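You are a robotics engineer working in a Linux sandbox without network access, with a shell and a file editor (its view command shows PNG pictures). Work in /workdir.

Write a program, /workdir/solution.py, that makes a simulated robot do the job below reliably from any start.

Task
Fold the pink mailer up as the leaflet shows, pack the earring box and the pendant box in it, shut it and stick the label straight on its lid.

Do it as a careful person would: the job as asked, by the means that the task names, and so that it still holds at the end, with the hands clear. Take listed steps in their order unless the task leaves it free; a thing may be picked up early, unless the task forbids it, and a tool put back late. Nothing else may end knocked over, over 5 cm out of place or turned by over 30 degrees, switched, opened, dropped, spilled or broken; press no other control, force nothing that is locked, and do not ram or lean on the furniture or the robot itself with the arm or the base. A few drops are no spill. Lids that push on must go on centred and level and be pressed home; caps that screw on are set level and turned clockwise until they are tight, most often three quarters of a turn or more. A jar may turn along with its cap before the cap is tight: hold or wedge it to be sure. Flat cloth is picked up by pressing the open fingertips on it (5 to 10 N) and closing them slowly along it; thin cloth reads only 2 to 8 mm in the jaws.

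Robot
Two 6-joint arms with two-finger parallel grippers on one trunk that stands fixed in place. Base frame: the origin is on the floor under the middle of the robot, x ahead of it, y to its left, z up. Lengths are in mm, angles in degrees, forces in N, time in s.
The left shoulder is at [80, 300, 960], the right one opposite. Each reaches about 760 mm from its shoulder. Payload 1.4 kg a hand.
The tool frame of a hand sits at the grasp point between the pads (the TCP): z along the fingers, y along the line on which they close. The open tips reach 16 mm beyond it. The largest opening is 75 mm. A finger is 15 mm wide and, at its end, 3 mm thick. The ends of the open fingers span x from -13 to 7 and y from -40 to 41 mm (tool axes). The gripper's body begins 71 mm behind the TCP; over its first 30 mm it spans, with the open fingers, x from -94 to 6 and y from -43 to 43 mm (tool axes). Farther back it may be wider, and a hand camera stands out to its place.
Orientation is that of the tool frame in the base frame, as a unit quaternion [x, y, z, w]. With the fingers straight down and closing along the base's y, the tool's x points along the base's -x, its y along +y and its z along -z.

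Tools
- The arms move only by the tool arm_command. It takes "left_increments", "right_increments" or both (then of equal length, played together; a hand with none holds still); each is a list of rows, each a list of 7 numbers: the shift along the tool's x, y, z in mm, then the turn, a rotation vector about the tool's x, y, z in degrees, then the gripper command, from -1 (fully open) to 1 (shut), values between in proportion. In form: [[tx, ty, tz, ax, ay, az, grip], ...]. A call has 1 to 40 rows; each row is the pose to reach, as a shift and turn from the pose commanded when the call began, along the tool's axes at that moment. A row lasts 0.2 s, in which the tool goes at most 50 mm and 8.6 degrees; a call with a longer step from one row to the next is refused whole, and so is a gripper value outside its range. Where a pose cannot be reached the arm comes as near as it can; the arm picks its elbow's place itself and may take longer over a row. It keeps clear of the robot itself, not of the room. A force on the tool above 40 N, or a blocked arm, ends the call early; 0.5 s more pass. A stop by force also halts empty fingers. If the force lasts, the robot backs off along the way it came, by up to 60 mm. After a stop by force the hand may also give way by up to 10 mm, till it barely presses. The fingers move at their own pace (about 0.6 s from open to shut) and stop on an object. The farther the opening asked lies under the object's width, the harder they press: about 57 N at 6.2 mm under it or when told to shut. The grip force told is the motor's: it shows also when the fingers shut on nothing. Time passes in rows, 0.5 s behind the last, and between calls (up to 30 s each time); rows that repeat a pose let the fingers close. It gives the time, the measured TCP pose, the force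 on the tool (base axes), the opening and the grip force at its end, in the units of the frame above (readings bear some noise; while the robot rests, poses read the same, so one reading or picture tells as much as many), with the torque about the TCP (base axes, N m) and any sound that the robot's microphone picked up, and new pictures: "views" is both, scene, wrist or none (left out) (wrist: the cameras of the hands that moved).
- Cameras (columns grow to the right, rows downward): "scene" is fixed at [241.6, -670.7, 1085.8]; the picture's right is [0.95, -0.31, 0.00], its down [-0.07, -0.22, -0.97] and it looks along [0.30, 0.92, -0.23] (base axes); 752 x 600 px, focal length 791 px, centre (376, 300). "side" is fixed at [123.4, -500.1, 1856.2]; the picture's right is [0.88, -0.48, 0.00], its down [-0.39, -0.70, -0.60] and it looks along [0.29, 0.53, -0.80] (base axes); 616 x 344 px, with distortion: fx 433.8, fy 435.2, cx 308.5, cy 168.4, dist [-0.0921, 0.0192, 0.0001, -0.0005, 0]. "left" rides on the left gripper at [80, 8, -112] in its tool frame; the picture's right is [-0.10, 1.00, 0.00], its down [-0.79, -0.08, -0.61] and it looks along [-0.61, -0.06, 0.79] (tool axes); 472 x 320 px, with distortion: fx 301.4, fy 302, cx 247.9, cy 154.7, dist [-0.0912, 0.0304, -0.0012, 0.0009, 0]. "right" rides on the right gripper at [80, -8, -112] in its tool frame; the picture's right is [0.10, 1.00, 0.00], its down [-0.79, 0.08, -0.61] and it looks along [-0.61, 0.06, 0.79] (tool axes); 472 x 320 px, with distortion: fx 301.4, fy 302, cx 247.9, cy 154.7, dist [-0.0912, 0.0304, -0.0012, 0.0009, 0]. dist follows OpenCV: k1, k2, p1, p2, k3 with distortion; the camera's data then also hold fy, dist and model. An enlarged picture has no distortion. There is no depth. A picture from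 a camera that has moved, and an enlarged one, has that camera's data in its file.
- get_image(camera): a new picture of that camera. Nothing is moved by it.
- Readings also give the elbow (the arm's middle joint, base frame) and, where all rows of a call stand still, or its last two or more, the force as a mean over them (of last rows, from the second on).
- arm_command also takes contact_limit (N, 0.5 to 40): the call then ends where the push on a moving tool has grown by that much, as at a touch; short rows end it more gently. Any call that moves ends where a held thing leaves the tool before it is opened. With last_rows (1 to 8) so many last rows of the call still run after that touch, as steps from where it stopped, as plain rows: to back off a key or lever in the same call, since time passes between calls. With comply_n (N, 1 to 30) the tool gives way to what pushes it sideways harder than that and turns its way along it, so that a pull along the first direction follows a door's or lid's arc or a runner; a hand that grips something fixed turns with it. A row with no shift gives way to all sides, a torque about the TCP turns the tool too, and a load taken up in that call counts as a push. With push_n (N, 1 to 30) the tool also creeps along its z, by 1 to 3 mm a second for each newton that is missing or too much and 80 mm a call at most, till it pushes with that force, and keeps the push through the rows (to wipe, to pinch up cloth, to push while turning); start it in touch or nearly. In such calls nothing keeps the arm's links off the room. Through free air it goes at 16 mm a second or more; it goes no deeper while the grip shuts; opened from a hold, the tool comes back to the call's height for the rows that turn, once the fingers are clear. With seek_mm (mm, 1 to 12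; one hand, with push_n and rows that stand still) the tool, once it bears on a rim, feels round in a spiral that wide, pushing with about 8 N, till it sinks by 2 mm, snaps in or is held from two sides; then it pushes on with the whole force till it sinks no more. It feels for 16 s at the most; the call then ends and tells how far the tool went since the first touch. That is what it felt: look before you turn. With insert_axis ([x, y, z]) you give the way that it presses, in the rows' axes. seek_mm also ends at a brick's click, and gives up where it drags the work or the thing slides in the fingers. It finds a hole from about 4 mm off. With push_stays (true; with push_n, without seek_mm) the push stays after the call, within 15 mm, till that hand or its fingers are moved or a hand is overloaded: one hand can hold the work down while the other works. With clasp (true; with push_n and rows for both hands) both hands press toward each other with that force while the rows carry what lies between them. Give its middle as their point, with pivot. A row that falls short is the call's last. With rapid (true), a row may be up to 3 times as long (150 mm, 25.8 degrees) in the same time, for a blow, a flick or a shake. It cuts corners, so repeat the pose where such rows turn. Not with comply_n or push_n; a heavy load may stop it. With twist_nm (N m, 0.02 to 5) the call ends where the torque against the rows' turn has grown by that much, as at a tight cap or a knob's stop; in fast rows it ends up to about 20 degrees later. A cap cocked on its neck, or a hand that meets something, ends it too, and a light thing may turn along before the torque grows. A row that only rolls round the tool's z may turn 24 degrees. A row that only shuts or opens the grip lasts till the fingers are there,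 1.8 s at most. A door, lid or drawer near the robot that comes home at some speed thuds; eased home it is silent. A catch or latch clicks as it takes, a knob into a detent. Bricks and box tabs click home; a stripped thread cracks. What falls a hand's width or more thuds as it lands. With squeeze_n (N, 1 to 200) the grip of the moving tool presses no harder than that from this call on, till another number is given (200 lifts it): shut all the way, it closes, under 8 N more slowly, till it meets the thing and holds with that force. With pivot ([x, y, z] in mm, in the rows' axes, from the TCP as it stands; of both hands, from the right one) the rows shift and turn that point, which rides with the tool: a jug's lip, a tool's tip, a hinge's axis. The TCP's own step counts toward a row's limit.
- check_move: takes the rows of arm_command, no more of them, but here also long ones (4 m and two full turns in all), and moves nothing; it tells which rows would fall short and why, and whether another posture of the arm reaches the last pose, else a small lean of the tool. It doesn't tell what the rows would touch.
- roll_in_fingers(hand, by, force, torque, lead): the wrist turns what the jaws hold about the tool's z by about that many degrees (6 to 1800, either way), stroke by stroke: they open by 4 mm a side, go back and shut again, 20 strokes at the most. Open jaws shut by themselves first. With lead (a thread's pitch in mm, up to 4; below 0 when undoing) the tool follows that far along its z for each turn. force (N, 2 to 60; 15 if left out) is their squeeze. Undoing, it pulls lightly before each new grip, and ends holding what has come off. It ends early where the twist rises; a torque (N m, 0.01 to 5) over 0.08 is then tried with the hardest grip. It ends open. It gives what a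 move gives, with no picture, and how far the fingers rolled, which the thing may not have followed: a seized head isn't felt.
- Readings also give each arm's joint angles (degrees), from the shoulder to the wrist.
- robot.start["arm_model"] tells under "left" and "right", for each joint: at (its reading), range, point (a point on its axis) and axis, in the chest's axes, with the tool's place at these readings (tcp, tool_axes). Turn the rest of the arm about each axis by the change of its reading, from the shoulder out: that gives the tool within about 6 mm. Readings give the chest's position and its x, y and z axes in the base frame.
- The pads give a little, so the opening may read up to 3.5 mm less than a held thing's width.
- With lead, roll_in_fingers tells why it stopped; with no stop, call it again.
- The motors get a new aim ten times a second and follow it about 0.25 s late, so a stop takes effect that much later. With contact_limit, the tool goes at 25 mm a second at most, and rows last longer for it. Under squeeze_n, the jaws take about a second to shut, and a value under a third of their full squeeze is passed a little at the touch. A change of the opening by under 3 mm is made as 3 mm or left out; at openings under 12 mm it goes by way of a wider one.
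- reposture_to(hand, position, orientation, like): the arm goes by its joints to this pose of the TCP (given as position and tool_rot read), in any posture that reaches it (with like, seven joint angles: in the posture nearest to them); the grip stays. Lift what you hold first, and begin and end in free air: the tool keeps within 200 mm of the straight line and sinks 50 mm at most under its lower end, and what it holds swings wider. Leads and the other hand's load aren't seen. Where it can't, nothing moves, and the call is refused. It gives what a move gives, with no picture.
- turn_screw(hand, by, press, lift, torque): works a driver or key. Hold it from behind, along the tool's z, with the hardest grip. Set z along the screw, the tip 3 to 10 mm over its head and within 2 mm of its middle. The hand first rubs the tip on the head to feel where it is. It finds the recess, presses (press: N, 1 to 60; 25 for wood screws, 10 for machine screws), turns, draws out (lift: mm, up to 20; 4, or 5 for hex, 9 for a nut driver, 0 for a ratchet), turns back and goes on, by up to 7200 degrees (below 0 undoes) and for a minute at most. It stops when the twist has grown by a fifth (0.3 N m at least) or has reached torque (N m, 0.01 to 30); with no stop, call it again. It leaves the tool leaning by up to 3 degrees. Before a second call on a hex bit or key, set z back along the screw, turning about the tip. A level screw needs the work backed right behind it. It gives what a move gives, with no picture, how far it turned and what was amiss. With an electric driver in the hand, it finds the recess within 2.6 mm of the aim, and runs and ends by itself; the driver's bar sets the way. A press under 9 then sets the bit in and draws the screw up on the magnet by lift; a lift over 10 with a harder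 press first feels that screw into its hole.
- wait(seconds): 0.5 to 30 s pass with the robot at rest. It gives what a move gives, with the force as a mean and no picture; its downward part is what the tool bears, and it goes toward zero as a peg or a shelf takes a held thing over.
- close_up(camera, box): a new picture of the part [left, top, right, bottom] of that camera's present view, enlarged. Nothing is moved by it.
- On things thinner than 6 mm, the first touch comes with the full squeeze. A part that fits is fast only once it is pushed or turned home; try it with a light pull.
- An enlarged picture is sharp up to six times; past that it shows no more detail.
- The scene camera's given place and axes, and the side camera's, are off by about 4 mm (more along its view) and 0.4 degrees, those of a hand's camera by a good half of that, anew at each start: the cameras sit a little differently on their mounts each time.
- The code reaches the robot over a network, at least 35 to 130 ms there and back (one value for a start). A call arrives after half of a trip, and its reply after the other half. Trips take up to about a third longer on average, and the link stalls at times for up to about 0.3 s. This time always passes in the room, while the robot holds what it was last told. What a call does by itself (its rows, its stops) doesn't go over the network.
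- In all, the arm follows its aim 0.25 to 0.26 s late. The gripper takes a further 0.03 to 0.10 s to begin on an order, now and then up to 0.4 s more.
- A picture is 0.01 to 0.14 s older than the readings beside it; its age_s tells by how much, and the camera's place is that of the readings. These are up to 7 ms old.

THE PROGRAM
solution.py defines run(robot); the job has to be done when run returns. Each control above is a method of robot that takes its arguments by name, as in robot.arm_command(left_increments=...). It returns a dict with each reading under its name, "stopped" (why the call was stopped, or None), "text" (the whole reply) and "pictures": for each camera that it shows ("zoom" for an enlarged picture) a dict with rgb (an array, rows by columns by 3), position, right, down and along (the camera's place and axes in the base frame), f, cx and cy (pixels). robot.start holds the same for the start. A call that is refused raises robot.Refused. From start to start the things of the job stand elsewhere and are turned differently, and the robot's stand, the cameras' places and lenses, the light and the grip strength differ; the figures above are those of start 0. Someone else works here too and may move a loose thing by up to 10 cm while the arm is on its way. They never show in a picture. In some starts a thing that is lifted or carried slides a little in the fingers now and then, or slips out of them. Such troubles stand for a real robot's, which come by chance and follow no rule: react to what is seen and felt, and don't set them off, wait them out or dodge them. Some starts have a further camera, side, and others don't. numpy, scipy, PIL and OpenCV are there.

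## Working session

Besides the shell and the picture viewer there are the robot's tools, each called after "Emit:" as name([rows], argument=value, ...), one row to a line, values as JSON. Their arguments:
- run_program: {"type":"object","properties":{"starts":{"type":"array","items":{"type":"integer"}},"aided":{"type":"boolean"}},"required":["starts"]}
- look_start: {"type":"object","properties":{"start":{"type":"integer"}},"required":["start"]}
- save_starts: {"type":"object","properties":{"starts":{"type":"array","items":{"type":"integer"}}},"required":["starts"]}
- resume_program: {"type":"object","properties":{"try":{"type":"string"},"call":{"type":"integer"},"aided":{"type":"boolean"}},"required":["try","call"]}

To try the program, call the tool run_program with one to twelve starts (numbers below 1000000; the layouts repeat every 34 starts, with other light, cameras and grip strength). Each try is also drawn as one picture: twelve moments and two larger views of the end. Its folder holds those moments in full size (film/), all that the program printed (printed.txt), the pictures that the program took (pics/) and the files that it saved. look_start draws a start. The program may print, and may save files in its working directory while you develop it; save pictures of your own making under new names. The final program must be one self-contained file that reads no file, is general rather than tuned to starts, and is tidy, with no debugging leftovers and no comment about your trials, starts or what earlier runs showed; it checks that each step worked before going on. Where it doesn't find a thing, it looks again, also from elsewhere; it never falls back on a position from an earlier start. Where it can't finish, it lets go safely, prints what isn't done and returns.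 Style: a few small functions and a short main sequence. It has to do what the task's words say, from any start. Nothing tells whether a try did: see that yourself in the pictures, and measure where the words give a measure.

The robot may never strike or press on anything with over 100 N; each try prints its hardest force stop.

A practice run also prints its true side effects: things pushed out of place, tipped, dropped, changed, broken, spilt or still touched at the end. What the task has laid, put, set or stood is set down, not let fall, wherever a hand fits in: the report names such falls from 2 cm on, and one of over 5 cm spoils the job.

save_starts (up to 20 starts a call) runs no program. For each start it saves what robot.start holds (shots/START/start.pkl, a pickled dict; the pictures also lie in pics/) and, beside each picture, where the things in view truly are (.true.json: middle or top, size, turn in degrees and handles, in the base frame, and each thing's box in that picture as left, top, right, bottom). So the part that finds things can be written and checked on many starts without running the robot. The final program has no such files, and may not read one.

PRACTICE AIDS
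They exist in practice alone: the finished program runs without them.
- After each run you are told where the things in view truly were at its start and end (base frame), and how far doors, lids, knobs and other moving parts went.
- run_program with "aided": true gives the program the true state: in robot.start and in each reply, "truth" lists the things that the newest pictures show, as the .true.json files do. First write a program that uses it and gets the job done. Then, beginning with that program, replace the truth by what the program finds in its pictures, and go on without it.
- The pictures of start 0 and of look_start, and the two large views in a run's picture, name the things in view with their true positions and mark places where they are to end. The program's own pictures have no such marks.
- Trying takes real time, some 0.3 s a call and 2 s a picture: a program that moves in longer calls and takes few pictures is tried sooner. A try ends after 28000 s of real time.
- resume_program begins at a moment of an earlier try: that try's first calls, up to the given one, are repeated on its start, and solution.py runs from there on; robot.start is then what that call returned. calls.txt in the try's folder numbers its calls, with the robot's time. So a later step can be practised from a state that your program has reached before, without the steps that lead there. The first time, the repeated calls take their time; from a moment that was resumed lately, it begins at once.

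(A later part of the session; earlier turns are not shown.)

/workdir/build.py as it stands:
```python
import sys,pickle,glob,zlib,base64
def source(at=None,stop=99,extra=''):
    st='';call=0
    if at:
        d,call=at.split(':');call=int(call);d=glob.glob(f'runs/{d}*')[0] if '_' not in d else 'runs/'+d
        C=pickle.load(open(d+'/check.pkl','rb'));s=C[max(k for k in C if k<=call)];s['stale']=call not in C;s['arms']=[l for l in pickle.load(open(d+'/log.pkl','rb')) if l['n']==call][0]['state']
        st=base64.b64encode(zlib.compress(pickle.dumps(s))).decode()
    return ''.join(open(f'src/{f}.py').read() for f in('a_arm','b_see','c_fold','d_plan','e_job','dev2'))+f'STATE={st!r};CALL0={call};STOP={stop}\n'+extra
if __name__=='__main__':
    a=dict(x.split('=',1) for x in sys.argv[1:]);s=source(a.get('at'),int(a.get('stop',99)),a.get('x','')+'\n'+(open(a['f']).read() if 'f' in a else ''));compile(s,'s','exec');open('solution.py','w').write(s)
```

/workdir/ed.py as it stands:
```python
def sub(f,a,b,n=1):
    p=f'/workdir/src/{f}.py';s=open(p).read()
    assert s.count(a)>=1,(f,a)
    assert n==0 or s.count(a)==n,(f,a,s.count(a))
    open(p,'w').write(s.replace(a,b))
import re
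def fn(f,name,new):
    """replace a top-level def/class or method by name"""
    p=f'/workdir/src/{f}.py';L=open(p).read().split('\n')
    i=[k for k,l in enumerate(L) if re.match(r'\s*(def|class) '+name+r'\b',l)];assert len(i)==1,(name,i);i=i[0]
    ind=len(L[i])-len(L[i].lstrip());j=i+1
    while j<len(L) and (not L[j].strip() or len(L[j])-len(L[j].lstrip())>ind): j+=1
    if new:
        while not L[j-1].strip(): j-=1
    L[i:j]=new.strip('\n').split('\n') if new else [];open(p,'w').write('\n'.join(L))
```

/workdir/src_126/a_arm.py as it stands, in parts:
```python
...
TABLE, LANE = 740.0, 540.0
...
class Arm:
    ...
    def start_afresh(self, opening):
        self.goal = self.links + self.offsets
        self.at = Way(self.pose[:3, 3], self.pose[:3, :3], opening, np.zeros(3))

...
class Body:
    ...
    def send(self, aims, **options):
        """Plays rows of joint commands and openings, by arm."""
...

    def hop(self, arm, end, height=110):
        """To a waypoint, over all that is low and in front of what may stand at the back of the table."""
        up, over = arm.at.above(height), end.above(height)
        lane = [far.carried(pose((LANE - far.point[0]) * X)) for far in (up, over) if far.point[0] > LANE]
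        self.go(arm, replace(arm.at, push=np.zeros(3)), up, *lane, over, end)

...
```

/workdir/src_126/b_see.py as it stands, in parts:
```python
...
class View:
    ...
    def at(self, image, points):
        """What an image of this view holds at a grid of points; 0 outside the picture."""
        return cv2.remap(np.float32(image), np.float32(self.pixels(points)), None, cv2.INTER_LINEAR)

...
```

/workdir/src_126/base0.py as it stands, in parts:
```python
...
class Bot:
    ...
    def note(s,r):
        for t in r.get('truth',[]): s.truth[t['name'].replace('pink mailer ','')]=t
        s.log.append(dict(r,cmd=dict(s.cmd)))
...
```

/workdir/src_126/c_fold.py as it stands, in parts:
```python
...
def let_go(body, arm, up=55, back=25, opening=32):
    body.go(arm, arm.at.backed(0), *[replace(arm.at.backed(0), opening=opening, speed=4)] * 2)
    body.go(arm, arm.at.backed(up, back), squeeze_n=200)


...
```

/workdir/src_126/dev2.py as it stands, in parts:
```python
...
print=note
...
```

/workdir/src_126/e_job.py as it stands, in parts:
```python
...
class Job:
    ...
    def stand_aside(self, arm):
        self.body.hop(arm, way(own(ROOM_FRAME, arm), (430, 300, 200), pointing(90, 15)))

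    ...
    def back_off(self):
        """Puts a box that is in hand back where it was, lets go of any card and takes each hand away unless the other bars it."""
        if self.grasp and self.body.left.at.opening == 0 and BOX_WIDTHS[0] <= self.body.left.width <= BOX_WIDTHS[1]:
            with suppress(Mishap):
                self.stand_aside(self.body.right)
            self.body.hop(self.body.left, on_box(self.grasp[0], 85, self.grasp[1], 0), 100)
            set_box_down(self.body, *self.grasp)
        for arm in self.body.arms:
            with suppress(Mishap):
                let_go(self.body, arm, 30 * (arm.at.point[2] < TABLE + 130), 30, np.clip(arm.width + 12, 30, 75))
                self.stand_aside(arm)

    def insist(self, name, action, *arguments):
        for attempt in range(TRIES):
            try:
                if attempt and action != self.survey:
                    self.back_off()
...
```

```bash
cd /workdir && python - <<'EOF'
from ed import *
sub('a_arm','''    def hop(self, arm, end, height=110):
''','''    def part(self):
        """Opens both hands and swings the arms from their shoulders a little up and away from each other."""
        openings = {arm: np.clip(arm.width, 30, 75) for arm in self.arms}
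        self.send({arm: [np.r_[arm.aim - (a, a, 0, 0, 0, 0), opening] for a in (0, 0, 1, 2, 3, 4)] for arm, opening in openings.items()})
        for arm, opening in openings.items():
            arm.start_afresh(opening)

    def hop(self, arm, end, height=110):
''')
sub('e_job','''lets go of any card and takes each hand away unless the other bars it."""''','''lets go of any card and takes the hands away. Arms that bar each other are parted."""''')
sub('e_job','''            with suppress(Mishap):
                let_go(self.body, arm, 30 * (arm.at.point[2] < TABLE + 130), 30, np.clip(arm.width + 12, 30, 75))
                self.stand_aside(arm)
''','''            try:
                let_go(self.body, arm, 30 * (arm.at.point[2] < TABLE + 130), 30, np.clip(arm.width + 12, 30, 75))
                self.stand_aside(arm)
            except Mishap:
                note('PART')
                self.body.part()
''')
EOF
python build.py stop=0 x="TRIES=6"; cat pp.py; ls runs/126_start319/pics | tail -22; cat runs/126_start319/printed.txt
```

```text
"""python pp.py RUN n n n : montage of the pictures in pics/"""
import sys,glob,cv2,numpy as np
I=[]
for n in sys.argv[2:]:
    for f in glob.glob(f'runs/{sys.argv[1]}/pics/{int(n):03d}_*.png'):
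        im=cv2.resize(cv2.imread(f),(472,320));cv2.putText(im,n,(4,16),0,.6,(0,255,255),2);I.append(im)
I+=[0*I[0]]*(-len(I)%3)
cv2.imwrite('v/a.png',np.vstack([np.hstack(I[i:i+3]) for i in range(0,len(I),3)]))
427_right.json
427_right.png
430_right.json
430_right.png
436_right.json
436_right.png
451_right.json
451_right.png
462_left.json
462_left.png
463_right.json
463_right.png
464_scene.json
464_scene.png
466_right.json
466_right.png
469_right.json
469_right.png
475_right.json
475_right.png
490_right.json
490_right.png
stick the label on: the pictures do not show it done
stick the label on: the pictures do not show it done
The mailer is folded, packed, shut and labelled.
```

Emit:
run_program(starts=[323], aided=true)

```text
start 323: the program ran to its end; ended at 281 s after 120 calls; force stops 0; side effects: none; picture: runs/128_start323/film.png
truly, at the start (base frame, mm): pink mailer middle [463.0, -6.0, 741.0], turned -114.0 degrees; earring box middle [377.0, 197.0, 749.0], turned 133.0 degrees; pink mailer inside top [467.0, -8.0, 742.0], turned -114.0 degrees; pendant box middle [655.0, 124.0, 749.0], turned 138.0 degrees; label middle [551.0, -367.0, 802.0], turned -62.0 degrees; pink mailer right front ear middle [350.0, -66.0, 741.0], turned to -0.0 degrees (shut 90.0, open 0.0); pink mailer right inner wall middle [392.0, -163.0, 741.0], turned to -0.0 degrees (shut 90.0, open 0.0); pink mailer right wall top middle [405.0, -135.0, 741.0], turned to -0.0 degrees (shut 90.0, open 0.0); pink mailer right outer wall middle [418.0, -107.0, 741.0], turned to -0.0 degrees (shut 90.0, open 0.0); pink mailer front wall middle [391.0, 27.0, 741.0], turned to 0.0 degrees (shut 90.0, open 0.0); pink mailer right back ear middle [493.0, -130.0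, 741.0], turned to 0.0 degrees (shut 90.0, open 0.0); pink mailer left front ear middle [434.0, 118.0, 741.0], turned to -0.0 degrees (shut 90.0, open 0.0); daisy clay bead middle [435.0, 270.0, 748.0], turned -90.0 degrees; pink mailer back wall middle [536.0, -39.0, 741.0], turned to -0.0 degrees (shut 90.0, open 0.0); pink mailer left outer wall middle [509.0, 94.0, 741.0], turned to -0.0 degrees (shut 90.0, open 0.0); pink mailer left wall top middle [522.0, 122.0, 741.0], turned to -0.0 degrees (shut 90.0, open 0.0)
truly, at the end (base frame, mm): pink mailer middle [469.0, -4.0, 741.0], turned -111.0 degrees; earring box middle [359.0, 338.0, 749.0], turned 141.0 degrees; pink mailer inside top [473.0, -6.0, 742.0], turned -111.0 degrees; pendant box middle [629.0, 380.0, 749.0], turned 87.0 degrees; label middle [551.0, -367.0, 802.0], turned -62.0 degrees; daisy clay bead middle [435.0, 270.0, 748.0], turned -90.0 degrees; pink mailer right inner wall middle [407.0, -164.0, 741.0], turned to -0.0 degrees (shut 90.0, open 0.0); brass spacer bead middle [435.0, 330.0, 744.0], turned -90.0 degrees; pink mailer right wall top middle [418.0, -136.0, 741.0], turned to -0.0 degrees (shut 90.0, open 0.0); white clay bead middle [505.0, 270.0, 745.0], turned -90.0 degrees; pink mailer left front ear middle [433.0, 118.0, 741.0], turned to 0.0 degrees (shut 90.0, open 0.0); pink mailer right outer wall middle [430.0, -107.0, 741.0], turned to 0.0 degrees (shut 90.0, open 0.0); pink clay bead middle [505.0, 330.0, 746.0], turned -90.0 degrees; pen finial middle [425.0, 400.0, 747.0], turned -90.0 degrees; pink mailer left inner wall middle [531.0, 156.0, 741.0], turned to 0.0 degrees (shut 90.0, open 0.0); pink mailer right back ear middle [515.0, -103.0, 763.0], turned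 to 95.8 degrees (shut 90.0, open 0.0)
truly, parts that move: pink mailer right front ear turns from 90 (shut) to 0 (open) degrees: -0 at the start, -0 to -0 on the way, -0 at the end; pink mailer right inner wall turns from 90 (shut) to 0 (open) degrees: -0 at the start, -0 to -0 on the way, -0 at the end; pink mailer right wall top turns from 90 (shut) to 0 (open) degrees: -0 at the start, -0 to -0 on the way, -0 at the end; pink mailer right outer wall turns from 90 (shut) to 0 (open) degrees: -0 at the start, -0 to -0 on the way, 0 at the end; pink mailer front wall turns from 90 (shut) to 0 (open) degrees: 0 at the start, 0 to 0 on the way, 0 at the end; pink mailer right back ear turns from 90 (shut) to 0 (open) degrees: 0 at the start, 0 to 172 on the way, 95.8 at the end; pink mailer left front ear turns from 90 (shut) to 0 (open) degrees: -0 at the start, -0 to -0 on the way, 0 at the end; pink mailer back wall turns from 90 (shut) to 0 (open) degrees: -0 at the start, -0 to 0.1 on the way, 0 at the end
120 DONE
```

```bash
cd /workdir && python ns.py 128 323:48; python pp.py 126_start319 430 436 451 466 469 475 490; grep -n "class Thing" -A150 src/b_see.py | sed -n 1,150p
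```

```text
== 128_start323 49 aside earring box here 1.79 best 0.07 [365 340 -130] | 51 gripped [2.6 -0.3 0.5] | 52 box 48.5 | 53 box 48.5 | 57 aside pendant box here 25.51 best 0.14 [625 380 -90] | 59 gripped [-3.5 -0.1 4.1] | 60 stopped in row 6 (left hand): the held thing left the tool; the commanded pose is now the measured one | 61 box 22.5 | 61 put the pendant box aside: the left fingers stand 22.5 mm apart | 74 aside pendant box here 25.54 best 0.18 [625 380 -90] | 76 gripped [0.1 -0.6 -0.6] | 77 box 47.2 | 78 box 47.2 | 85 crease a back ear 0.00 [1, 22, 1, 1, 70, 36, 42] | 89 edge [47.5 -2.7 0.1] | 90 pried [8.9 0.7 24.1] | 90 crease a back ear: the ear slipped off the fingertip | 91 SHORT left row 5 (row 5: the arm would meet the other arm; short by 19.0 mm and 3.0 degrees) | 91 PART | 93 unreachable right [502. -121. 838.] [30. 70. 32. 86. 122. 56.] -1 M467,-6,-114 | 100 crease a back ear 0.00 [1, 22, 1, 1, 70, 36, 42] | 104 edge [47.5 -1.6 0.4] | 105 pried [32.4 3.9 33.3] rBE46 M470,-6,-112 | 108 arc 67 0.5 [15.7 1.3 36.5] rBE72 | 109 arc 102 0.5 [-10.5 -0.9 39.] rBE106 | 110 arc 125 0.5 [-25.8 0.8 33.8] rBE128 | 111 arc 160 0.5 [-34.3 -3.3 10.8] rBE164 | 112 flat [-34. -5.9 4.4] rBE172 | rBE96 | 120 DONE
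238:class Thing:
239-    """A box of a size or, with no size, the mailer with its creases at angles."""
240-    name: str
241-    colour: str
242-    size: tuple = None
243-    height: float = 0
244-    frame: np.ndarray = None
245-    angles: dict = field(default_factory=dict)
246-    seen: dict = field(default_factory=dict)
247-
248-    def shape(self, angles=()):
249-        return cuboid(*self.size) if self.size else folded({**self.angles, **dict(angles)})
250-
251-    @property
252-    def faces(self):
253-        return apply(self.frame, self.shape())
254-
255-    def spot(self, views):
256-        """Finds the thing roughly, as a patch of its colour and outline anywhere on the table."""
257-        shape = self.shape()
258-        reach = int(abs(shape).max() / CELL) + 10
259-        points = CELL * (np.indices((2 * reach + 1,) * 2).transpose(1, 2, 0) - reach)
260-        off = outside(shape[:1] if self.size else shape, points)
261-        flower = (np.linalg.norm(points, axis=-1) < 9) & (self.colour == 'black')
262-        pattern = np.float32((2.0 * (off < 1) - (off < 18) - 4 * flower) / (off < 1).sum())
263-        evidence, yaws = np.float32(share(views, self.colour, self.height + shape[0, 0, 2])), range(0, 360, 6)
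264-        scores = np.array([cv2.filter2D(evidence, -1, ndimage.rotate(pattern, yaw, reshape=False, order=1)) for yaw in yaws])
265-        k, i, j = np.unravel_index(scores.argmax(), scores.shape)
266-        note(f'spot {self.name} {scores.max():.2f}')
267-        if scores.max() < 0.25:
268-            raise Mishap(f'the {self.name} is not in sight')
269-        self.frame = lying(*GRID[i, j, :2], yaws[k], self.height)
270-
271-    def search(self, views):
272-        """Finds the thing roughly within a hand's width of where it was."""
273-        sightings, shape = [Sighting(view, self.colour, self.faces, 130) for view in views], self.shape()
274-        shifts = range(-110, 111, 20)
275-        self.frame = min((self.frame @ nudge((x, y, 0, 0, 0, yaw)) for x, y, yaw in product(shifts, shifts, range(-30, 31, 15))),
276-                         key=lambda frame: sum(abs(s.misses(apply(frame, shape))).clip(0, 30).sum() for s in sightings))
277-
278-    def fit(self, views, folds=()):
279-        """Fits place and creases to the outlines, if it can. The creases in folds may have gone to those angles."""
280-        folds = dict(folds)
281-        creases = list({**self.angles, **folds})
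282-        spread = np.array([10, 10, 5] + [25 if crease in folds else 5 for crease in creases])
283-
284-        def faces(x):
285-            return apply(lying(*x[:3], self.height), self.shape(zip(creases, x[3:])))
286-
287-        def misses(x):
288-            now = faces(x)
289-            return [sighting.misses(now) for sighting in sightings]
290-
291-        def refine(guess):
292-            change = 0.0 * spread
293-            for scale in (6, 1.5):
294-                result = least_squares(lambda d: np.r_[softened(np.concatenate(misses(guess + d * spread)), scale), 2 * d],
295-                                       change, max_nfev=15, ftol=1e-4)
296-                change = result.x
297-            return result.cost + abs(guess - after).max() / 3, list(guess + change * spread)
298-        before, after = (np.r_[place_of(self.frame), [{**self.angles, **new}.get(crease, 0) for crease in creases]] for new in ({}, folds))
299-        guesses = np.linspace(after, before, 3 if folds else 1)
300-        sightings = [Sighting(view, self.colour, np.vstack([faces(guess) for guess in guesses]), 10 if self.size else 25) for view in views]
301-        x = min(map(refine, guesses))[1]
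302-        found = sum(len(sighting.pixels) for sighting in sightings) > 100 + 3 * np.sum(abs(np.concatenate(misses(x))) > 4.5)
303-        note(f'fit {self.name[:4]} {sum(len(sighting.pixels) for sighting in sightings)} {np.sum(abs(np.concatenate(misses(x))) > 4.5)}')
304-        if found:
305-            self.frame, self.seen = lying(*x[:3], self.height), dict(zip(creases, x[3:]))
306-            self.angles.update({crease: angle if angle and self.seen[crease] / angle > 0.75 else self.seen[crease] for crease, angle in folds.items()})
307-        return found
308-
309-    def follow(self, views, guesses=((),)):
310-        if any(self.fit(views, folds) for folds in guesses):
311-            return True
312-        self.search(views)
313-        return any(self.fit(views, folds) for folds in guesses)
314-
315-
316-def calibrate(views, blank):
317-    """Fits the joints' offsets, the cameras' errors and the blank's place to the blank's outline in all views.
318-
319-    Gives that place and the share of the outline that it explains."""
320-    edges, blank_spot = {}, pose(blank[:3, 3])
321-    for view in views:
322-        pixels = border(view.pink, 1500)
323-        pixels = pixels[sample(grown(~grown(~view.dark & ~view.purple, 2), 7), pixels) == 0]
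324-        if len(pixels) > 50:
325-            edges[view] = view.rays(thinned(pixels, 130))
326-    cameras = list(dict.fromkeys(view.camera for view in views))
327-    arms = [camera.arm for camera in cameras if camera.arm]
328-    spread = np.array([(0.7, 0.7, 0.7, 4, 2, 4), (14, 7, 4, 0.3, 1, 0)] * len(arms)
329-                      + [np.multiply((3, 3, 6, 0.4, 0.4, 0.4), 0.55 if camera.arm else 1) for camera in cameras])
330-
331-    def misses(x):
332-        rows = iter(x[3:].reshape(-1, 6) * spread)
333-        for arm in arms:
334-            arm.offsets, arm.base = next(rows), blank_spot @ nudge(next(rows)) @ inverse(blank_spot)
335-        for camera in cameras:
336-            camera.error = next(rows)
337-        for view in views:
338-            view.locate()
339-        return off_blank(lying(*x[:3]), np.vstack([view.ground(rays, 1.2) for view, rays in edges.items()]))
340-    x = np.r_[place_of(blank), np.zeros(spread.size)]
341-    first = abs(misses(x)) < 60
342-    for scale in (12, 4, 1):
343-        near = abs(misses(x)) < 4 * scale
344-        x = least_squares(lambda x: np.r_[softened(misses(x)[near], scale), 2.5 * scale ** 0.5 * x[3:]], x, max_nfev=25, ftol=1e-5).x
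345-    note(f'calibrated {np.mean(abs(misses(x)[first]) < 2.5):.2f}')
346-    return lying(*x[:3]), np.mean(abs(misses(x)[first]) < 2.5)
347-
348-
349-def softened(misses, scale):
350-    """Misses whose squares grow ever more slowly beyond scale."""
351-    return np.sign(misses) * scale * np.sqrt(np.log1p((misses / scale) ** 2))
```

View /workdir/v/a.png

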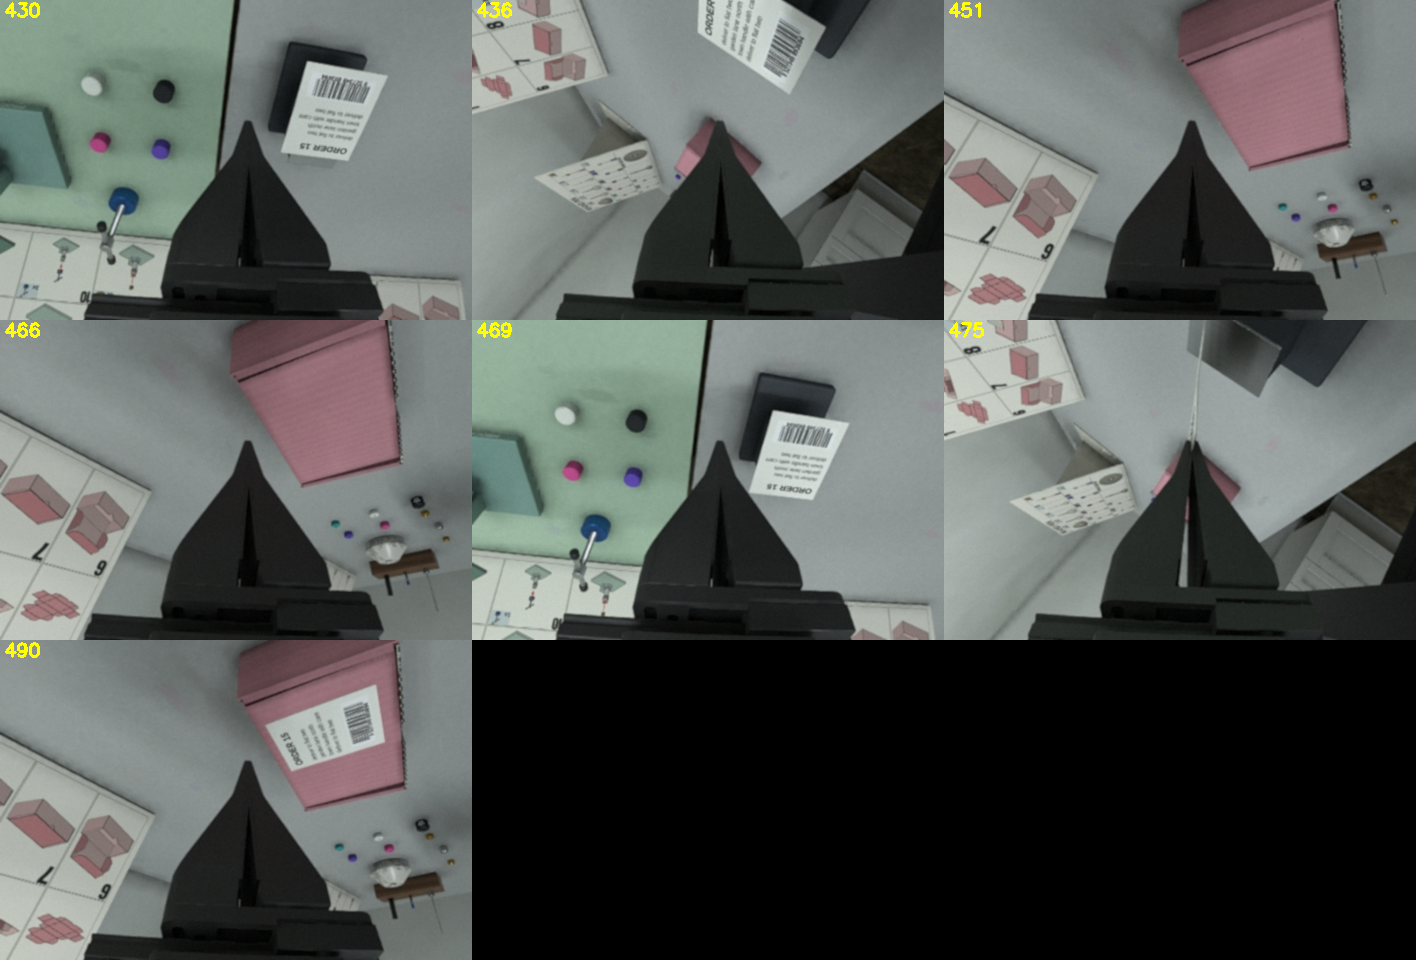

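```bash
cd /workdir && python build.py x="TRIES=6"
```

```text
(no output)
```

Emit:
run_program(starts=[319,317,324,325], aided=true)

```text
start 319: the program ran to its end; ended at 956 s after 374 calls; force stops 0; side effects: none; picture: runs/129_start319/film.png
truly, at the start (base frame, mm): pink mailer middle [394.0, -25.0, 741.0], turned -111.0 degrees; earring box middle [460.0, 312.0, 749.0], turned 126.0 degrees; pink mailer inside top [397.0, -27.0, 742.0], turned -111.0 degrees; pendant box middle [605.0, 249.0, 749.0], turned -171.0 degrees; label middle [367.0, -281.0, 802.0], turned -91.0 degrees; pink mailer right front ear middle [284.0, -91.0, 741.0], turned to -0.0 degrees (shut 90.0, open 0.0); pink mailer right outer wall middle [354.0, -128.0, 741.0], turned to -0.0 degrees (shut 90.0, open 0.0); pink mailer right wall top middle [343.0, -157.0, 741.0], turned to -0.0 degrees (shut 90.0, open 0.0); pink mailer right inner wall middle [332.0, -186.0, 741.0], turned to -0.0 degrees (shut 90.0, open 0.0); pink mailer right back ear middle [431.0, -147.0, 741.0], turned to 0.0 degrees (shut 90.0, open 0.0); pink mailer front wall middle [319.0, 3.0, 741.0], turned to 0.0 degrees (shut 90.0, open 0.0); label stand middle [369.0, -281.0, 771.0], turned -91.0 degrees; pen finial middle [375.0, 500.0, 747.0], turned -90.0 degrees; pink mailer back wall middle [468.0, -54.0, 741.0], turned to -0.0 degrees (shut 90.0, open 0.0); brass spacer bead middle [385.0, 430.0, 744.0], turned -90.0 degrees; daisy clay bead middle [385.0, 370.0, 748.0], turned -90.0 degrees
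truly, at the end (base frame, mm): pink mailer middle [409.0, 47.0, 741.0], turned -80.0 degrees; pink mailer inside top [413.0, 47.0, 742.0], turned -80.0 degrees; pendant box middle [412.0, 17.0, 751.0], turned -83.0 degrees; label middle [408.0, 21.0, 798.0], turned -80.0 degrees; label stand middle [369.0, -282.0, 771.0], turned -91.0 degrees; daisy clay bead middle [385.0, 370.0, 748.0], turned -90.0 degrees; pink mailer left wall top middle [396.0, 124.0, 799.0], turned to 87.9 degrees (shut 90.0, open 0.0); pink mailer right wall top middle [422.0, -31.0, 799.0], turned to 88.0 degrees (shut 90.0, open 0.0); pink mailer right front ear middle [394.0, -36.0, 769.0], turned to 89.4 degrees (shut 90.0, open 0.0); pink mailer left front ear middle [367.0, 119.0, 769.0], turned to 89.4 degrees (shut 90.0, open 0.0); white clay bead middle [455.0, 370.0, 745.0], turned -90.0 degrees; pink mailer left outer wall middle [395.0, 127.0, 770.0], turned to 89.5 degrees (shut 90.0, open 0.0); brass spacer bead middle [385.0, 430.0, 744.0], turned -90.0 degrees; pink mailer left inner wall middle [396.0, 121.0, 771.0], turned to 91.3 degrees (shut 90.0, open 0.0); pink mailer left lid wing middle [397.0, 118.0, 775.0], turned to 90.6 degrees (shut 90.0, open 0.0); pink mailer left back ear middle [424.0, 129.0, 768.0], turned to 89.5 degrees (shut 90.0, open 0.0)
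truly, parts that move: pink mailer right front ear turns from 90 (shut) to 0 (open) degrees: -0 at the start, -77.1 to 172.1 on the way, 89.4 at the end; pink mailer right outer wall turns from 90 (shut) to 0 (open) degrees: -0 at the start, -1.7 to 90.4 on the way, 89.5 at the end; pink mailer right wall top turns from 90 (shut) to 0 (open) degrees: -0 at the start, -0 to 103 on the way, 88 at the end; pink mailer right inner wall turns from 90 (shut) to 0 (open) degrees: -0 at the start, -0 to 101.7 on the way, 91.3 at the end; pink mailer right back ear turns from 90 (shut) to 0 (open) degrees: 0 at the start, -2 to 172 on the way, 89.5 at the end; pink mailer front wall turns from 90 (shut) to 0 (open) degrees: 0 at the start, 0 to 163.4 on the way, 89.4 at the end; pink mailer back wall turns from 90 (shut) to 0 (open) degrees: -0 at the start, -0.9 to 91.4 on the way, 90.9 at the end; pink mailer left wall top turns from 90 (shut) to 0 (open) degrees: -0 at the start, -0 to 100.3 on the way, 87.9 at the end
374 DONE

start 317: the program ran to its end; ended at 1098 s after 417 calls; force stops 0; side effects: none; picture: runs/129_start317/film.png
truly, at the start (base frame, mm): pink mailer middle [320.0, 170.0, 741.0], turned -108.0 degrees; earring box middle [328.0, 339.0, 751.0], turned 101.0 degrees; pink mailer inside top [324.0, 169.0, 742.0], turned -108.0 degrees; pendant box middle [524.0, 206.0, 751.0], turned 105.0 degrees; label middle [464.0, -223.0, 802.0], turned -109.0 degrees; pink mailer right inner wall middle [268.0, 6.0, 741.0], turned to -0.0 degrees (shut 90.0, open 0.0); pink mailer right wall top middle [277.0, 36.0, 741.0], turned to -0.0 degrees (shut 90.0, open 0.0); pink mailer right outer wall middle [287.0, 65.0, 741.0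], turned to -0.0 degrees (shut 90.0, open 0.0); pink mailer right back ear middle [364.0, 51.0, 741.0], turned to 0.0 degrees (shut 90.0, open 0.0); pink mailer right front ear middle [215.0, 98.0, 741.0], turned to -0.0 degrees (shut 90.0, open 0.0); pink mailer left front ear middle [276.0, 290.0, 741.0], turned to -0.0 degrees (shut 90.0, open 0.0); pink mailer left outer wall middle [353.0, 275.0, 741.0], turned to -0.0 degrees (shut 90.0, open 0.0); pink mailer left wall top middle [363.0, 305.0, 741.0], turned to -0.0 degrees (shut 90.0, open 0.0); pink mailer front wall middle [244.0, 194.0, 741.0], turned to 0.0 degrees (shut 90.0, open 0.0); pink mailer left inner wall middle [372.0, 334.0, 741.0], turned to -0.0 degrees (shut 90.0, open 0.0); pink mailer right lid wing middle [444.0, 32.0, 741.0], turned to 0.0 degrees (shut 90.0, open 0.0)
truly, at the end (base frame, mm): pink mailer middle [378.0, 13.0, 741.0], turned -98.0 degrees; earring box middle [384.0, 48.0, 751.0], turned -9.0 degrees; pink mailer inside top [382.0, 13.0, 742.0], turned -98.0 degrees; pendant box middle [376.0, -17.0, 751.0], turned 80.0 degrees; label middle [379.0, -11.0, 798.0], turned -100.0 degrees; pink mailer right wall top middle [367.0, -65.0, 799.0], turned to 89.0 degrees (shut 90.0, open 0.0); black clay slug middle [335.0, -370.0, 747.0], turned -90.0 degrees; pink mailer left wall top middle [390.0, 91.0, 799.0], turned to 88.5 degrees (shut 90.0, open 0.0); label stand middle [466.0, -223.0, 771.0], turned -109.0 degrees; pink mailer left front ear middle [361.0, 95.0, 769.0], turned to 89.4 degrees (shut 90.0, open 0.0); pink mailer right outer wall middle [367.0, -67.0, 770.0], turned to 89.5 degrees (shut 90.0, open 0.0); pink mailer right front ear middle [338.0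, -60.0, 769.0], turned to 89.4 degrees (shut 90.0, open 0.0); pink mailer right inner wall middle [367.0, -62.0, 771.0], turned to 90.3 degrees (shut 90.0, open 0.0); pink mailer right lid wing middle [368.0, -58.0, 775.0], turned to 90.8 degrees (shut 90.0, open 0.0); pink mailer left outer wall middle [390.0, 94.0, 770.0], turned to 89.5 degrees (shut 90.0, open 0.0); daisy clay bead middle [335.0, 420.0, 748.0], turned -90.0 degrees
truly, parts that move: pink mailer right inner wall turns from 90 (shut) to 0 (open) degrees: -0 at the start, -0 to 105.6 on the way, 90.3 at the end; pink mailer right wall top turns from 90 (shut) to 0 (open) degrees: -0 at the start, -0 to 102.9 on the way, 89 at the end; pink mailer right outer wall turns from 90 (shut) to 0 (open) degrees: -0 at the start, -1.9 to 90.4 on the way, 89.5 at the end; pink mailer right back ear turns from 90 (shut) to 0 (open) degrees: 0 at the start, -1.2 to 172 on the way, 89.5 at the end; pink mailer right front ear turns from 90 (shut) to 0 (open) degrees: -0 at the start, -77.8 to 172.1 on the way, 89.4 at the end; pink mailer left front ear turns from 90 (shut) to 0 (open) degrees: -0 at the start, -77.8 to 172.1 on the way, 89.4 at the end; pink mailer left outer wall turns from 90 (shut) to 0 (open) degrees: -0 at the start, -0 to 90.4 on the way, 89.5 at the end; pink mailer left wall top turns from 90 (shut) to 0 (open) degrees: -0 at the start, -0 to 100.4 on the way, 88.5 at the end
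417 DONE

start 324: the program ran to its end; ended at 952 s after 367 calls; force stops 0; side effects: none; picture: runs/129_start324/film.png
truly, at the start (base frame, mm): pink mailer middle [473.0, 115.0, 741.0], turned -93.0 degrees; earring box middle [376.0, 347.0, 749.0], turned -171.0 degrees; pink mailer inside top [477.0, 115.0, 742.0], turned -93.0 degrees; pendant box middle [635.0, 308.0, 749.0], turned -42.0 degrees; label middle [506.0, -230.0, 802.0], turned -72.0 degrees; pink mailer left front ear middle [400.0, 220.0, 741.0], turned to -0.0 degrees (shut 90.0, open 0.0); pink mailer front wall middle [393.0, 119.0, 741.0], turned to 0.0 degrees (shut 90.0, open 0.0); pink mailer right front ear middle [389.0, 19.0, 741.0], turned to -0.0 degrees (shut 90.0, open 0.0); pink mailer left outer wall middle [478.0, 225.0, 741.0], turned to -0.0 degrees (shut 90.0, open 0.0); pink mailer left wall top middle [480.0, 256.0, 741.0], turned to -0.0 degrees (shut 90.0, open 0.0); pink mailer left inner wall middle [482.0, 287.0, 741.0], turned to -0.0 degrees (shut 90.0, open 0.0); pink mailer right inner wall middle [464.0, -56.0, 741.0], turned to -0.0 degrees (shut 90.0, open 0.0); pink mailer right wall top middle [465.0, -26.0, 741.0], turned to -0.0 degrees (shut 90.0, open 0.0); pink mailer right outer wall middle [467.0, 5.0, 741.0], turned to -0.0 degrees (shut 90.0, open 0.0); daisy clay bead middle [435.0, 420.0, 748.0], turned -90.0 degrees; pink mailer left back ear middle [556.0, 212.0, 741.0], turned to 0.0 degrees (shut 90.0, open 0.0)
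truly, at the end (base frame, mm): pink mailer middle [394.0, 31.0, 741.0], turned -93.0 degrees; earring box middle [390.0, 67.0, 751.0], turned 88.0 degrees; pink mailer inside top [398.0, 31.0, 742.0], turned -93.0 degrees; pendant box middle [393.0, 1.0, 751.0], turned -95.0 degrees; label middle [397.0, 7.0, 798.0], turned -93.0 degrees; pink mailer right wall top middle [390.0, -47.0, 799.0], turned to 89.5 degrees (shut 90.0, open 0.0); pink mailer left wall top middle [398.0, 110.0, 799.0], turned to 89.6 degrees (shut 90.0, open 0.0); pink mailer right front ear middle [361.0, -46.0, 769.0], turned to 89.5 degrees (shut 90.0, open 0.0); pink mailer left front ear middle [369.0, 111.0, 769.0], turned to 89.5 degrees (shut 90.0, open 0.0); pink mailer right outer wall middle [390.0, -50.0, 770.0], turned to 89.5 degrees (shut 90.0, open 0.0); pink mailer right inner wall middle [391.0, -44.0, 771.0], turned to 89.8 degrees (shut 90.0, open 0.0); pink mailer right lid wing middle [391.0, -41.0, 775.0], turned to 90.9 degrees (shut 90.0, open 0.0); pink mailer left outer wall middle [398.0, 112.0, 770.0], turned to 89.5 degrees (shut 90.0, open 0.0); pink mailer left lid wing middle [397.0, 104.0, 775.0], turned to 89.0 degrees (shut 90.0, open 0.0); pink mailer left inner wall middle [398.0, 107.0, 771.0], turned to 89.7 degrees (shut 90.0, open 0.0); pink mailer right back ear middle [419.0, -48.0, 768.0], turned to 89.5 degrees (shut 90.0, open 0.0)
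truly, parts that move: pink mailer left front ear turns from 90 (shut) to 0 (open) degrees: -0 at the start, -76.1 to 172.1 on the way, 89.5 at the end; pink mailer front wall turns from 90 (shut) to 0 (open) degrees: 0 at the start, 0 to 163.1 on the way, 89.4 at the end; pink mailer right front ear turns from 90 (shut) to 0 (open) degrees: -0 at the start, -76.1 to 172.1 on the way, 89.5 at the end; pink mailer left outer wall turns from 90 (shut) to 0 (open) degrees: -0 at the start, -0 to 90.4 on the way, 89.5 at the end; pink mailer left wall top turns from 90 (shut) to 0 (open) degrees: -0 at the start, -0 to 102.9 on the way, 89.6 at the end; pink mailer left inner wall turns from 90 (shut) to 0 (open) degrees: -0 at the start, -0 to 104.8 on the way, 89.7 at the end; pink mailer right inner wall turns from 90 (shut) to 0 (open) degrees: -0 at the start, -0 to 103.6 on the way, 89.8 at the end; pink mailer right wall top turns from 90 (shut) to 0 (open) degrees: -0 at the start, -0 to 101.2 on the way, 89.5 at the end
367 DONE

start 325: the program ran to its end; ended at 996 s after 376 calls; force stops 0; side effects: none; picture: runs/129_start325/film.png
truly, at the start (base frame, mm): pink mailer middle [355.0, -110.0, 741.0], turned -64.0 degrees; earring box middle [425.0, 213.0, 749.0], turned -21.0 degrees; pink mailer inside top [358.0, -108.0, 742.0], turned -64.0 degrees; pendant box middle [552.0, 91.0, 750.0], turned -145.0 degrees; label middle [557.0, -379.0, 802.0], turned -116.0 degrees; pink mailer right front ear middle [328.0, -235.0, 741.0], turned to -0.0 degrees (shut 90.0, open 0.0); pink mailer left inner wall middle [280.0, 45.0, 741.0], turned to 0.0 degrees (shut 90.0, open 0.0); pink mailer left wall top middle [293.0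, 17.0, 741.0], turned to 0.0 degrees (shut 90.0, open 0.0); pink mailer left back ear middle [382.0, 14.0, 741.0], turned to 0.0 degrees (shut 90.0, open 0.0); pink mailer left outer wall middle [307.0, -11.0, 741.0], turned to -0.0 degrees (shut 90.0, open 0.0); pink mailer right outer wall middle [403.0, -209.0, 741.0], turned to -0.0 degrees (shut 90.0, open 0.0); pink mailer right wall top middle [416.0, -237.0, 741.0], turned to -0.0 degrees (shut 90.0, open 0.0); pink mailer front wall middle [283.0, -145.0, 741.0], turned to -0.0 degrees (shut 90.0, open 0.0); pink mailer right inner wall middle [430.0, -265.0, 741.0], turned to -0.0 degrees (shut 90.0, open 0.0); pink mailer left lid wing middle [458.0, 44.0, 741.0], turned to 0.0 degrees (shut 90.0, open 0.0); pink mailer left front ear middle [241.0, -54.0, 741.0], turned to -0.0 degrees (shut 90.0, open 0.0)
truly, at the end (base frame, mm): pink mailer middle [400.0, 22.0, 741.0], turned -94.0 degrees; earring box middle [401.0, 61.0, 751.0], turned 87.0 degrees; pink mailer inside top [404.0, 22.0, 742.0], turned -94.0 degrees; pendant box middle [394.0, -2.0, 751.0], turned -95.0 degrees; label middle [403.0, 0.0, 798.0], turned -95.0 degrees; daisy clay bead middle [385.0, 270.0, 748.0], turned -90.0 degrees; brass spacer bead middle [385.0, 330.0, 744.0], turned -90.0 degrees; pink mailer right wall top middle [395.0, -56.0, 799.0], turned to 89.2 degrees (shut 90.0, open 0.0); white clay bead middle [455.0, 270.0, 745.0], turned -90.0 degrees; pen finial middle [375.0, 400.0, 747.0], turned -90.0 degrees; pink mailer left wall top middle [406.0, 101.0, 799.0], turned to 88.6 degrees (shut 90.0, open 0.0); pink mailer right front ear middle [366.0, -54.0, 769.0], turned to 89.4 degrees (shut 90.0, open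 0.0); pink clay bead middle [455.0, 330.0, 746.0], turned -90.0 degrees; pink mailer right outer wall middle [395.0, -59.0, 770.0], turned to 89.5 degrees (shut 90.0, open 0.0); pink mailer left front ear middle [377.0, 103.0, 769.0], turned to 89.4 degrees (shut 90.0, open 0.0); pink mailer right inner wall middle [395.0, -54.0, 771.0], turned to 90.0 degrees (shut 90.0, open 0.0)
truly, parts that move: pink mailer right front ear turns from 90 (shut) to 0 (open) degrees: -0 at the start, -79.1 to 172.1 on the way, 89.4 at the end; pink mailer left inner wall turns from 90 (shut) to 0 (open) degrees: 0 at the start, 0 to 102.1 on the way, 90.7 at the end; pink mailer left wall top turns from 90 (shut) to 0 (open) degrees: 0 at the start, 0 to 102.6 on the way, 88.6 at the end; pink mailer left back ear turns from 90 (shut) to 0 (open) degrees: 0 at the start, -0.5 to 172 on the way, 89.5 at the end; pink mailer left outer wall turns from 90 (shut) to 0 (open) degrees: -0 at the start, -1.6 to 90.4 on the way, 89.5 at the end; pink mailer right outer wall turns from 90 (shut) to 0 (open) degrees: -0 at the start, -0.2 to 90.4 on the way, 89.5 at the end; pink mailer right wall top turns from 90 (shut) to 0 (open) degrees: -0 at the start, -0 to 101.5 on the way, 89.2 at the end; pink mailer front wall turns from 90 (shut) to 0 (open) degrees: -0 at the start, -0 to 164.1 on the way, 89.3 at the end
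376 DONE
```

```bash
cd /workdir; python ns.py 129; python ns.py 129 319:345; python tr.py 129_start319 352 360 label; cat lb.py; python lb.py 129 2>&1 | tail; ls runs/126_start319/pics | grep png | tail -22 | tr '\n' ' '
```

```text
== 129_start317 47 calibrated 0.96 | 417 DONE
== 129_start319 47 calibrated 0.95 | 250 pack the pendant box: the left fingers stand 30.8 mm apart | 252 unreachable left [601. 260. 847.] [-2. 66. 32. 79. 57. -82.] -1 | 355 stopped in row 3 (right hand): the held thing left the tool; the commanded pose is now | 374 DONE
== 129_start324 47 calibrated 0.96 | 51 put the pendant box aside: the left fingers stand 23.7 mm apart | 349 stopped in row 5 (right hand): the held thing left the tool; the commanded pose is now | 367 DONE
== 129_start325 47 calibrated 0.95 | 252 pack the pendant box: the left fingers stand 37.5 mm apart | 358 stopped in row 4 (right hand): the held thing left the tool; the commanded pose is now | 376 DONE
== 129_start319 350 stick the label on 0.00 [] | 355 stopped in row 3 (right hand): the held thing left the tool; the commanded pose is now the measured one | 358 peeled 0.2 | 359 fit labe 0 5 | 374 label seen True [2.6 -5.4 1.9] | 374 label [3.4 -5.5 -0.] z798.0 | 374 DONE
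352 get  
353 arm r[  8.5 -57.1  65. ] want[  8. -54.  66.] w28.1 g0.1 f[ 0. -0.  2.]  
354 arm r[  7.3 -23.2  64.1] want[  9. -23.  63.] w28.1 g0.0 f[ 0. -3.  2.]  
355 arm r[  7.  -21.7  67.9] want[  8. -28.  63.] w0.2 g60.2 f[ 1. -1.  1.]  stopped in row 3 (right hand): the held thing left the tool; the commanded pose is now the measured one
356 arm l[-577.   -51.4  148.3] want[-576.  -51.  150.] w0.0 g40.5 f[ 0.  2. -0.] r[  9.7 -21.3  67.7] want[  9. -28.  63.] w0.2 g60.2 f[-1. -3.  3.]  
357 arm r[  8.4 -19.5  81.9] want[ 10. -20.  82.] w0.2 g59.9 f[ 1. -0. -4.]  
358 arm r[  8.3  -8.9 134.1] want[  9. -11. 132.] w0.2 g59.4 f[ 1.  0. -3.]  
359 get  
360 arm r[  7.4 -12.8 140.4] want[ 10. -15. 138.] w0.2 g60.0 f[ 3. -3.  1.]  
import sys,tr,re,numpy as np,glob,cv2
from dataclasses import replace
g=tr.module()
g.View.stuck=property(lambda s:(s.lightness>1.15)&~s.pink);I=[]
for d in [x[5:] for a in sys.argv[1:] for x in sorted(glob.glob(f'runs/{a}*'))]:
    N=[int(l.split()[0]) for l in open(f'runs/{d}/notes.txt') if re.search(r'fit labe [1-9]\d\d',l)]
    o=[]
    for g,job,l in tr.replay(d,g):
        if l['n'] in N and l['n']>60 and 'right' in l['pictures']:
            v=g.View(job.cameras[1],l['pictures']['right']);h=g.TRUTH['label']['centre'][2]-740
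            for c in('white','stuck'):
                lab=replace(job.label,frame=g.true_frame('label')@g.pose(h*g.Z),height=h,colour=c);f=lab.fit([v]);o+=['/'.join(g.OUT[-1].split()[3:5])]
    print(d[-3:],*[x for x in o if x!='200/0'] and o,end=' | ')
317 | 319 | 324 | 325 | 363_right.png 364_scene.png 386_left.png 387_right.png 388_scene.png 390_right.png 397_right.png 412_right.png 423_left.png 424_right.png 425_scene.png 427_right.png 430_right.png 436_right.png 451_right.png 462_left.png 463_right.png 464_scene.png 466_right.png 469_right.png 475_right.png 490_right.png 
```

```bash
cd /workdir && python tr.py 129_start319 247 251 "pendant box"; python tr.py 129_start324 49 52 "pendant box"; python tr.py 129_start325 249 253 "pendant box"; python tr.py 128_start323 57 62 "pendant box"; for r in 125 122 120; do echo $r; grep -h "fingers stand" runs/${r}_*/notes.txt | cut -c1-100; done; python pp.py 126_start319 390 397 412 430 436 469
```

```text
247 arm l[ 46.7 -85.4 103.6] want[ 46. -87. 103.] w0.0 g46.0 f[0. 0. 3.]  
248 get  
249 arm l[-43.5  44.5  34.8] want[-44.  43.  35.] w75.1 g0.1 f[ 0. -1.  1.]  
250 arm l[-41.3  51.4  -0.2] want[-41.  45.   3.] w30.8 g0.1 f[1. 1. 2.]  
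251 arm l[-29.6  50.3   1. ] want[-41.  45.   3.] w42.8 g0.0 f[ 3. -2.  4.]  
49 get  
50 arm l[-47.7 -26.1  34.2] want[-48. -24.  35.] w73.4 g0.1 f[ 1. -1.  2.]  
51 arm l[-22.3 -25.4  15.4] want[-35. -32.   3.] w23.7 g0.9 f[-1. -2.  5.]  
52 arm l[-33.3 -24.   15.8] want[-44. -32.   3.] w36.3 g0.2 f[-2. -3.  5.]  
249 arm l[ 40.7 -73.6  81.5] want[ 42. -72.  80.] w0.0 g45.1 f[-1.  0.  1.]  
250 get  
251 arm l[-24.2 -83.6  35.8] want[-25. -82.  35.] w72.9 g0.1 f[-1. -1.  2.]  
252 arm l[-25.4 -92.9   1. ] want[-26. -91.   3.] w37.5 g0.0 f[-1. -0.  2.]  
253 arm l[-34.  -93.3   2. ] want[-26. -91.   3.] w49.4 g0.0 f[-1.  1.  1.]  
57 get  
58 arm l[ 2.1 -2.8 40.7] want[ 1. -2. 42.] w74.0 g0.0 f[-1. -0.  2.]  
59 arm l[1.1 1.5 4.1] want[-3. -0.  7.] w49.8 g22.2 f[1. 2. 3.]  
60 arm l[ 4.6  2.3 50.2] want[ 5.  3. 46.] w38.5 g0.2 f[ 2.  1. -2.]  stopped in row 6 (left hand): the held thing left the tool; the commanded pose is now the measured one
61 arm l[ 4.2  2.  50.8] want[ 5.  3. 46.] w22.5 g0.1 f[ 2.  1. -3.] r[-74.8 428.  128.1] want[-73. 425. 129.] w0.0 g45.3 f[ 0. -1. -0.]  
62 arm l[ 3.   1.3 53.9] want[ 5.  3. 46.] w34.5 g0.1 f[-2.  0. -2.]  
125
288 pack the pendant box: the left fingers stand 38.0 mm apart  
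260 pack the pendant box: the left fingers stand 27.8 mm apart  
122
120
337 pack the pendant box: the left fingers stand 37.2 mm apart  
51 put the earring box aside: the left fingers stand 28.6 mm apart  
```

View /workdir/v/a.png

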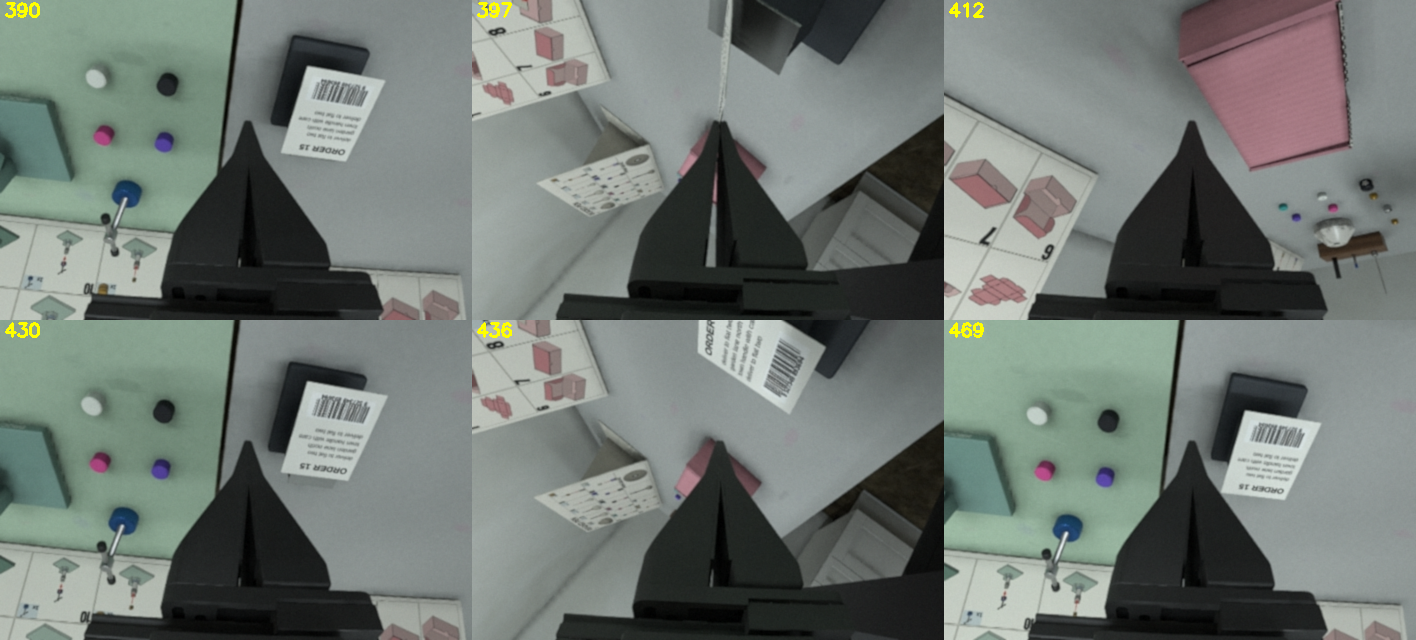

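```bash
cd /workdir && python - <<'EOF'
L=[l.split() for l in open('runs/126_start319/calls.txt') if l[0].isdigit()]
T={int(l[0]):float(l[1]) for l in L}
for a,b in((390,412),(430,451),(469,490)): print([round(T[k]-T[k-1],1) for k in range(a,b+1)])
import cv2,numpy as np
I=[cv2.resize(cv2.imread(f'runs/126_start319/pics/{n}_right.png')[0:200,170:330],None,fx=3,fy=3,interpolation=cv2.INTER_CUBIC) for n in(397,436,475)]
cv2.imwrite('v/a.png',np.hstack(I))
EOF
grep -h "peeled" runs/1[12]*/notes.txt | awk '{print $3}' | sort | uniq -c; grep -c "stick the label on:" runs/1[12]*/notes.txt | grep -v ":0"
```

```text
[3.0, 2.8, 0.0, 5.1, 2.3, 4.0, 6.0, 2.6, 4.9, 2.6, 1.4, 7.4, 7.0, 6.6, 2.1, 4.8, 0.1, 3.6, 2.2, 1.5, 3.2, 2.2, 1.5]
      1 0.0
     10 0.2
     26 0.3
     21 0.4
      8 0.5
      2 0.6
runs/125_start267/notes.txt:2Traceback (most recent call last):
  File "<stdin>", line 3, in <module>
KeyError: 445
```

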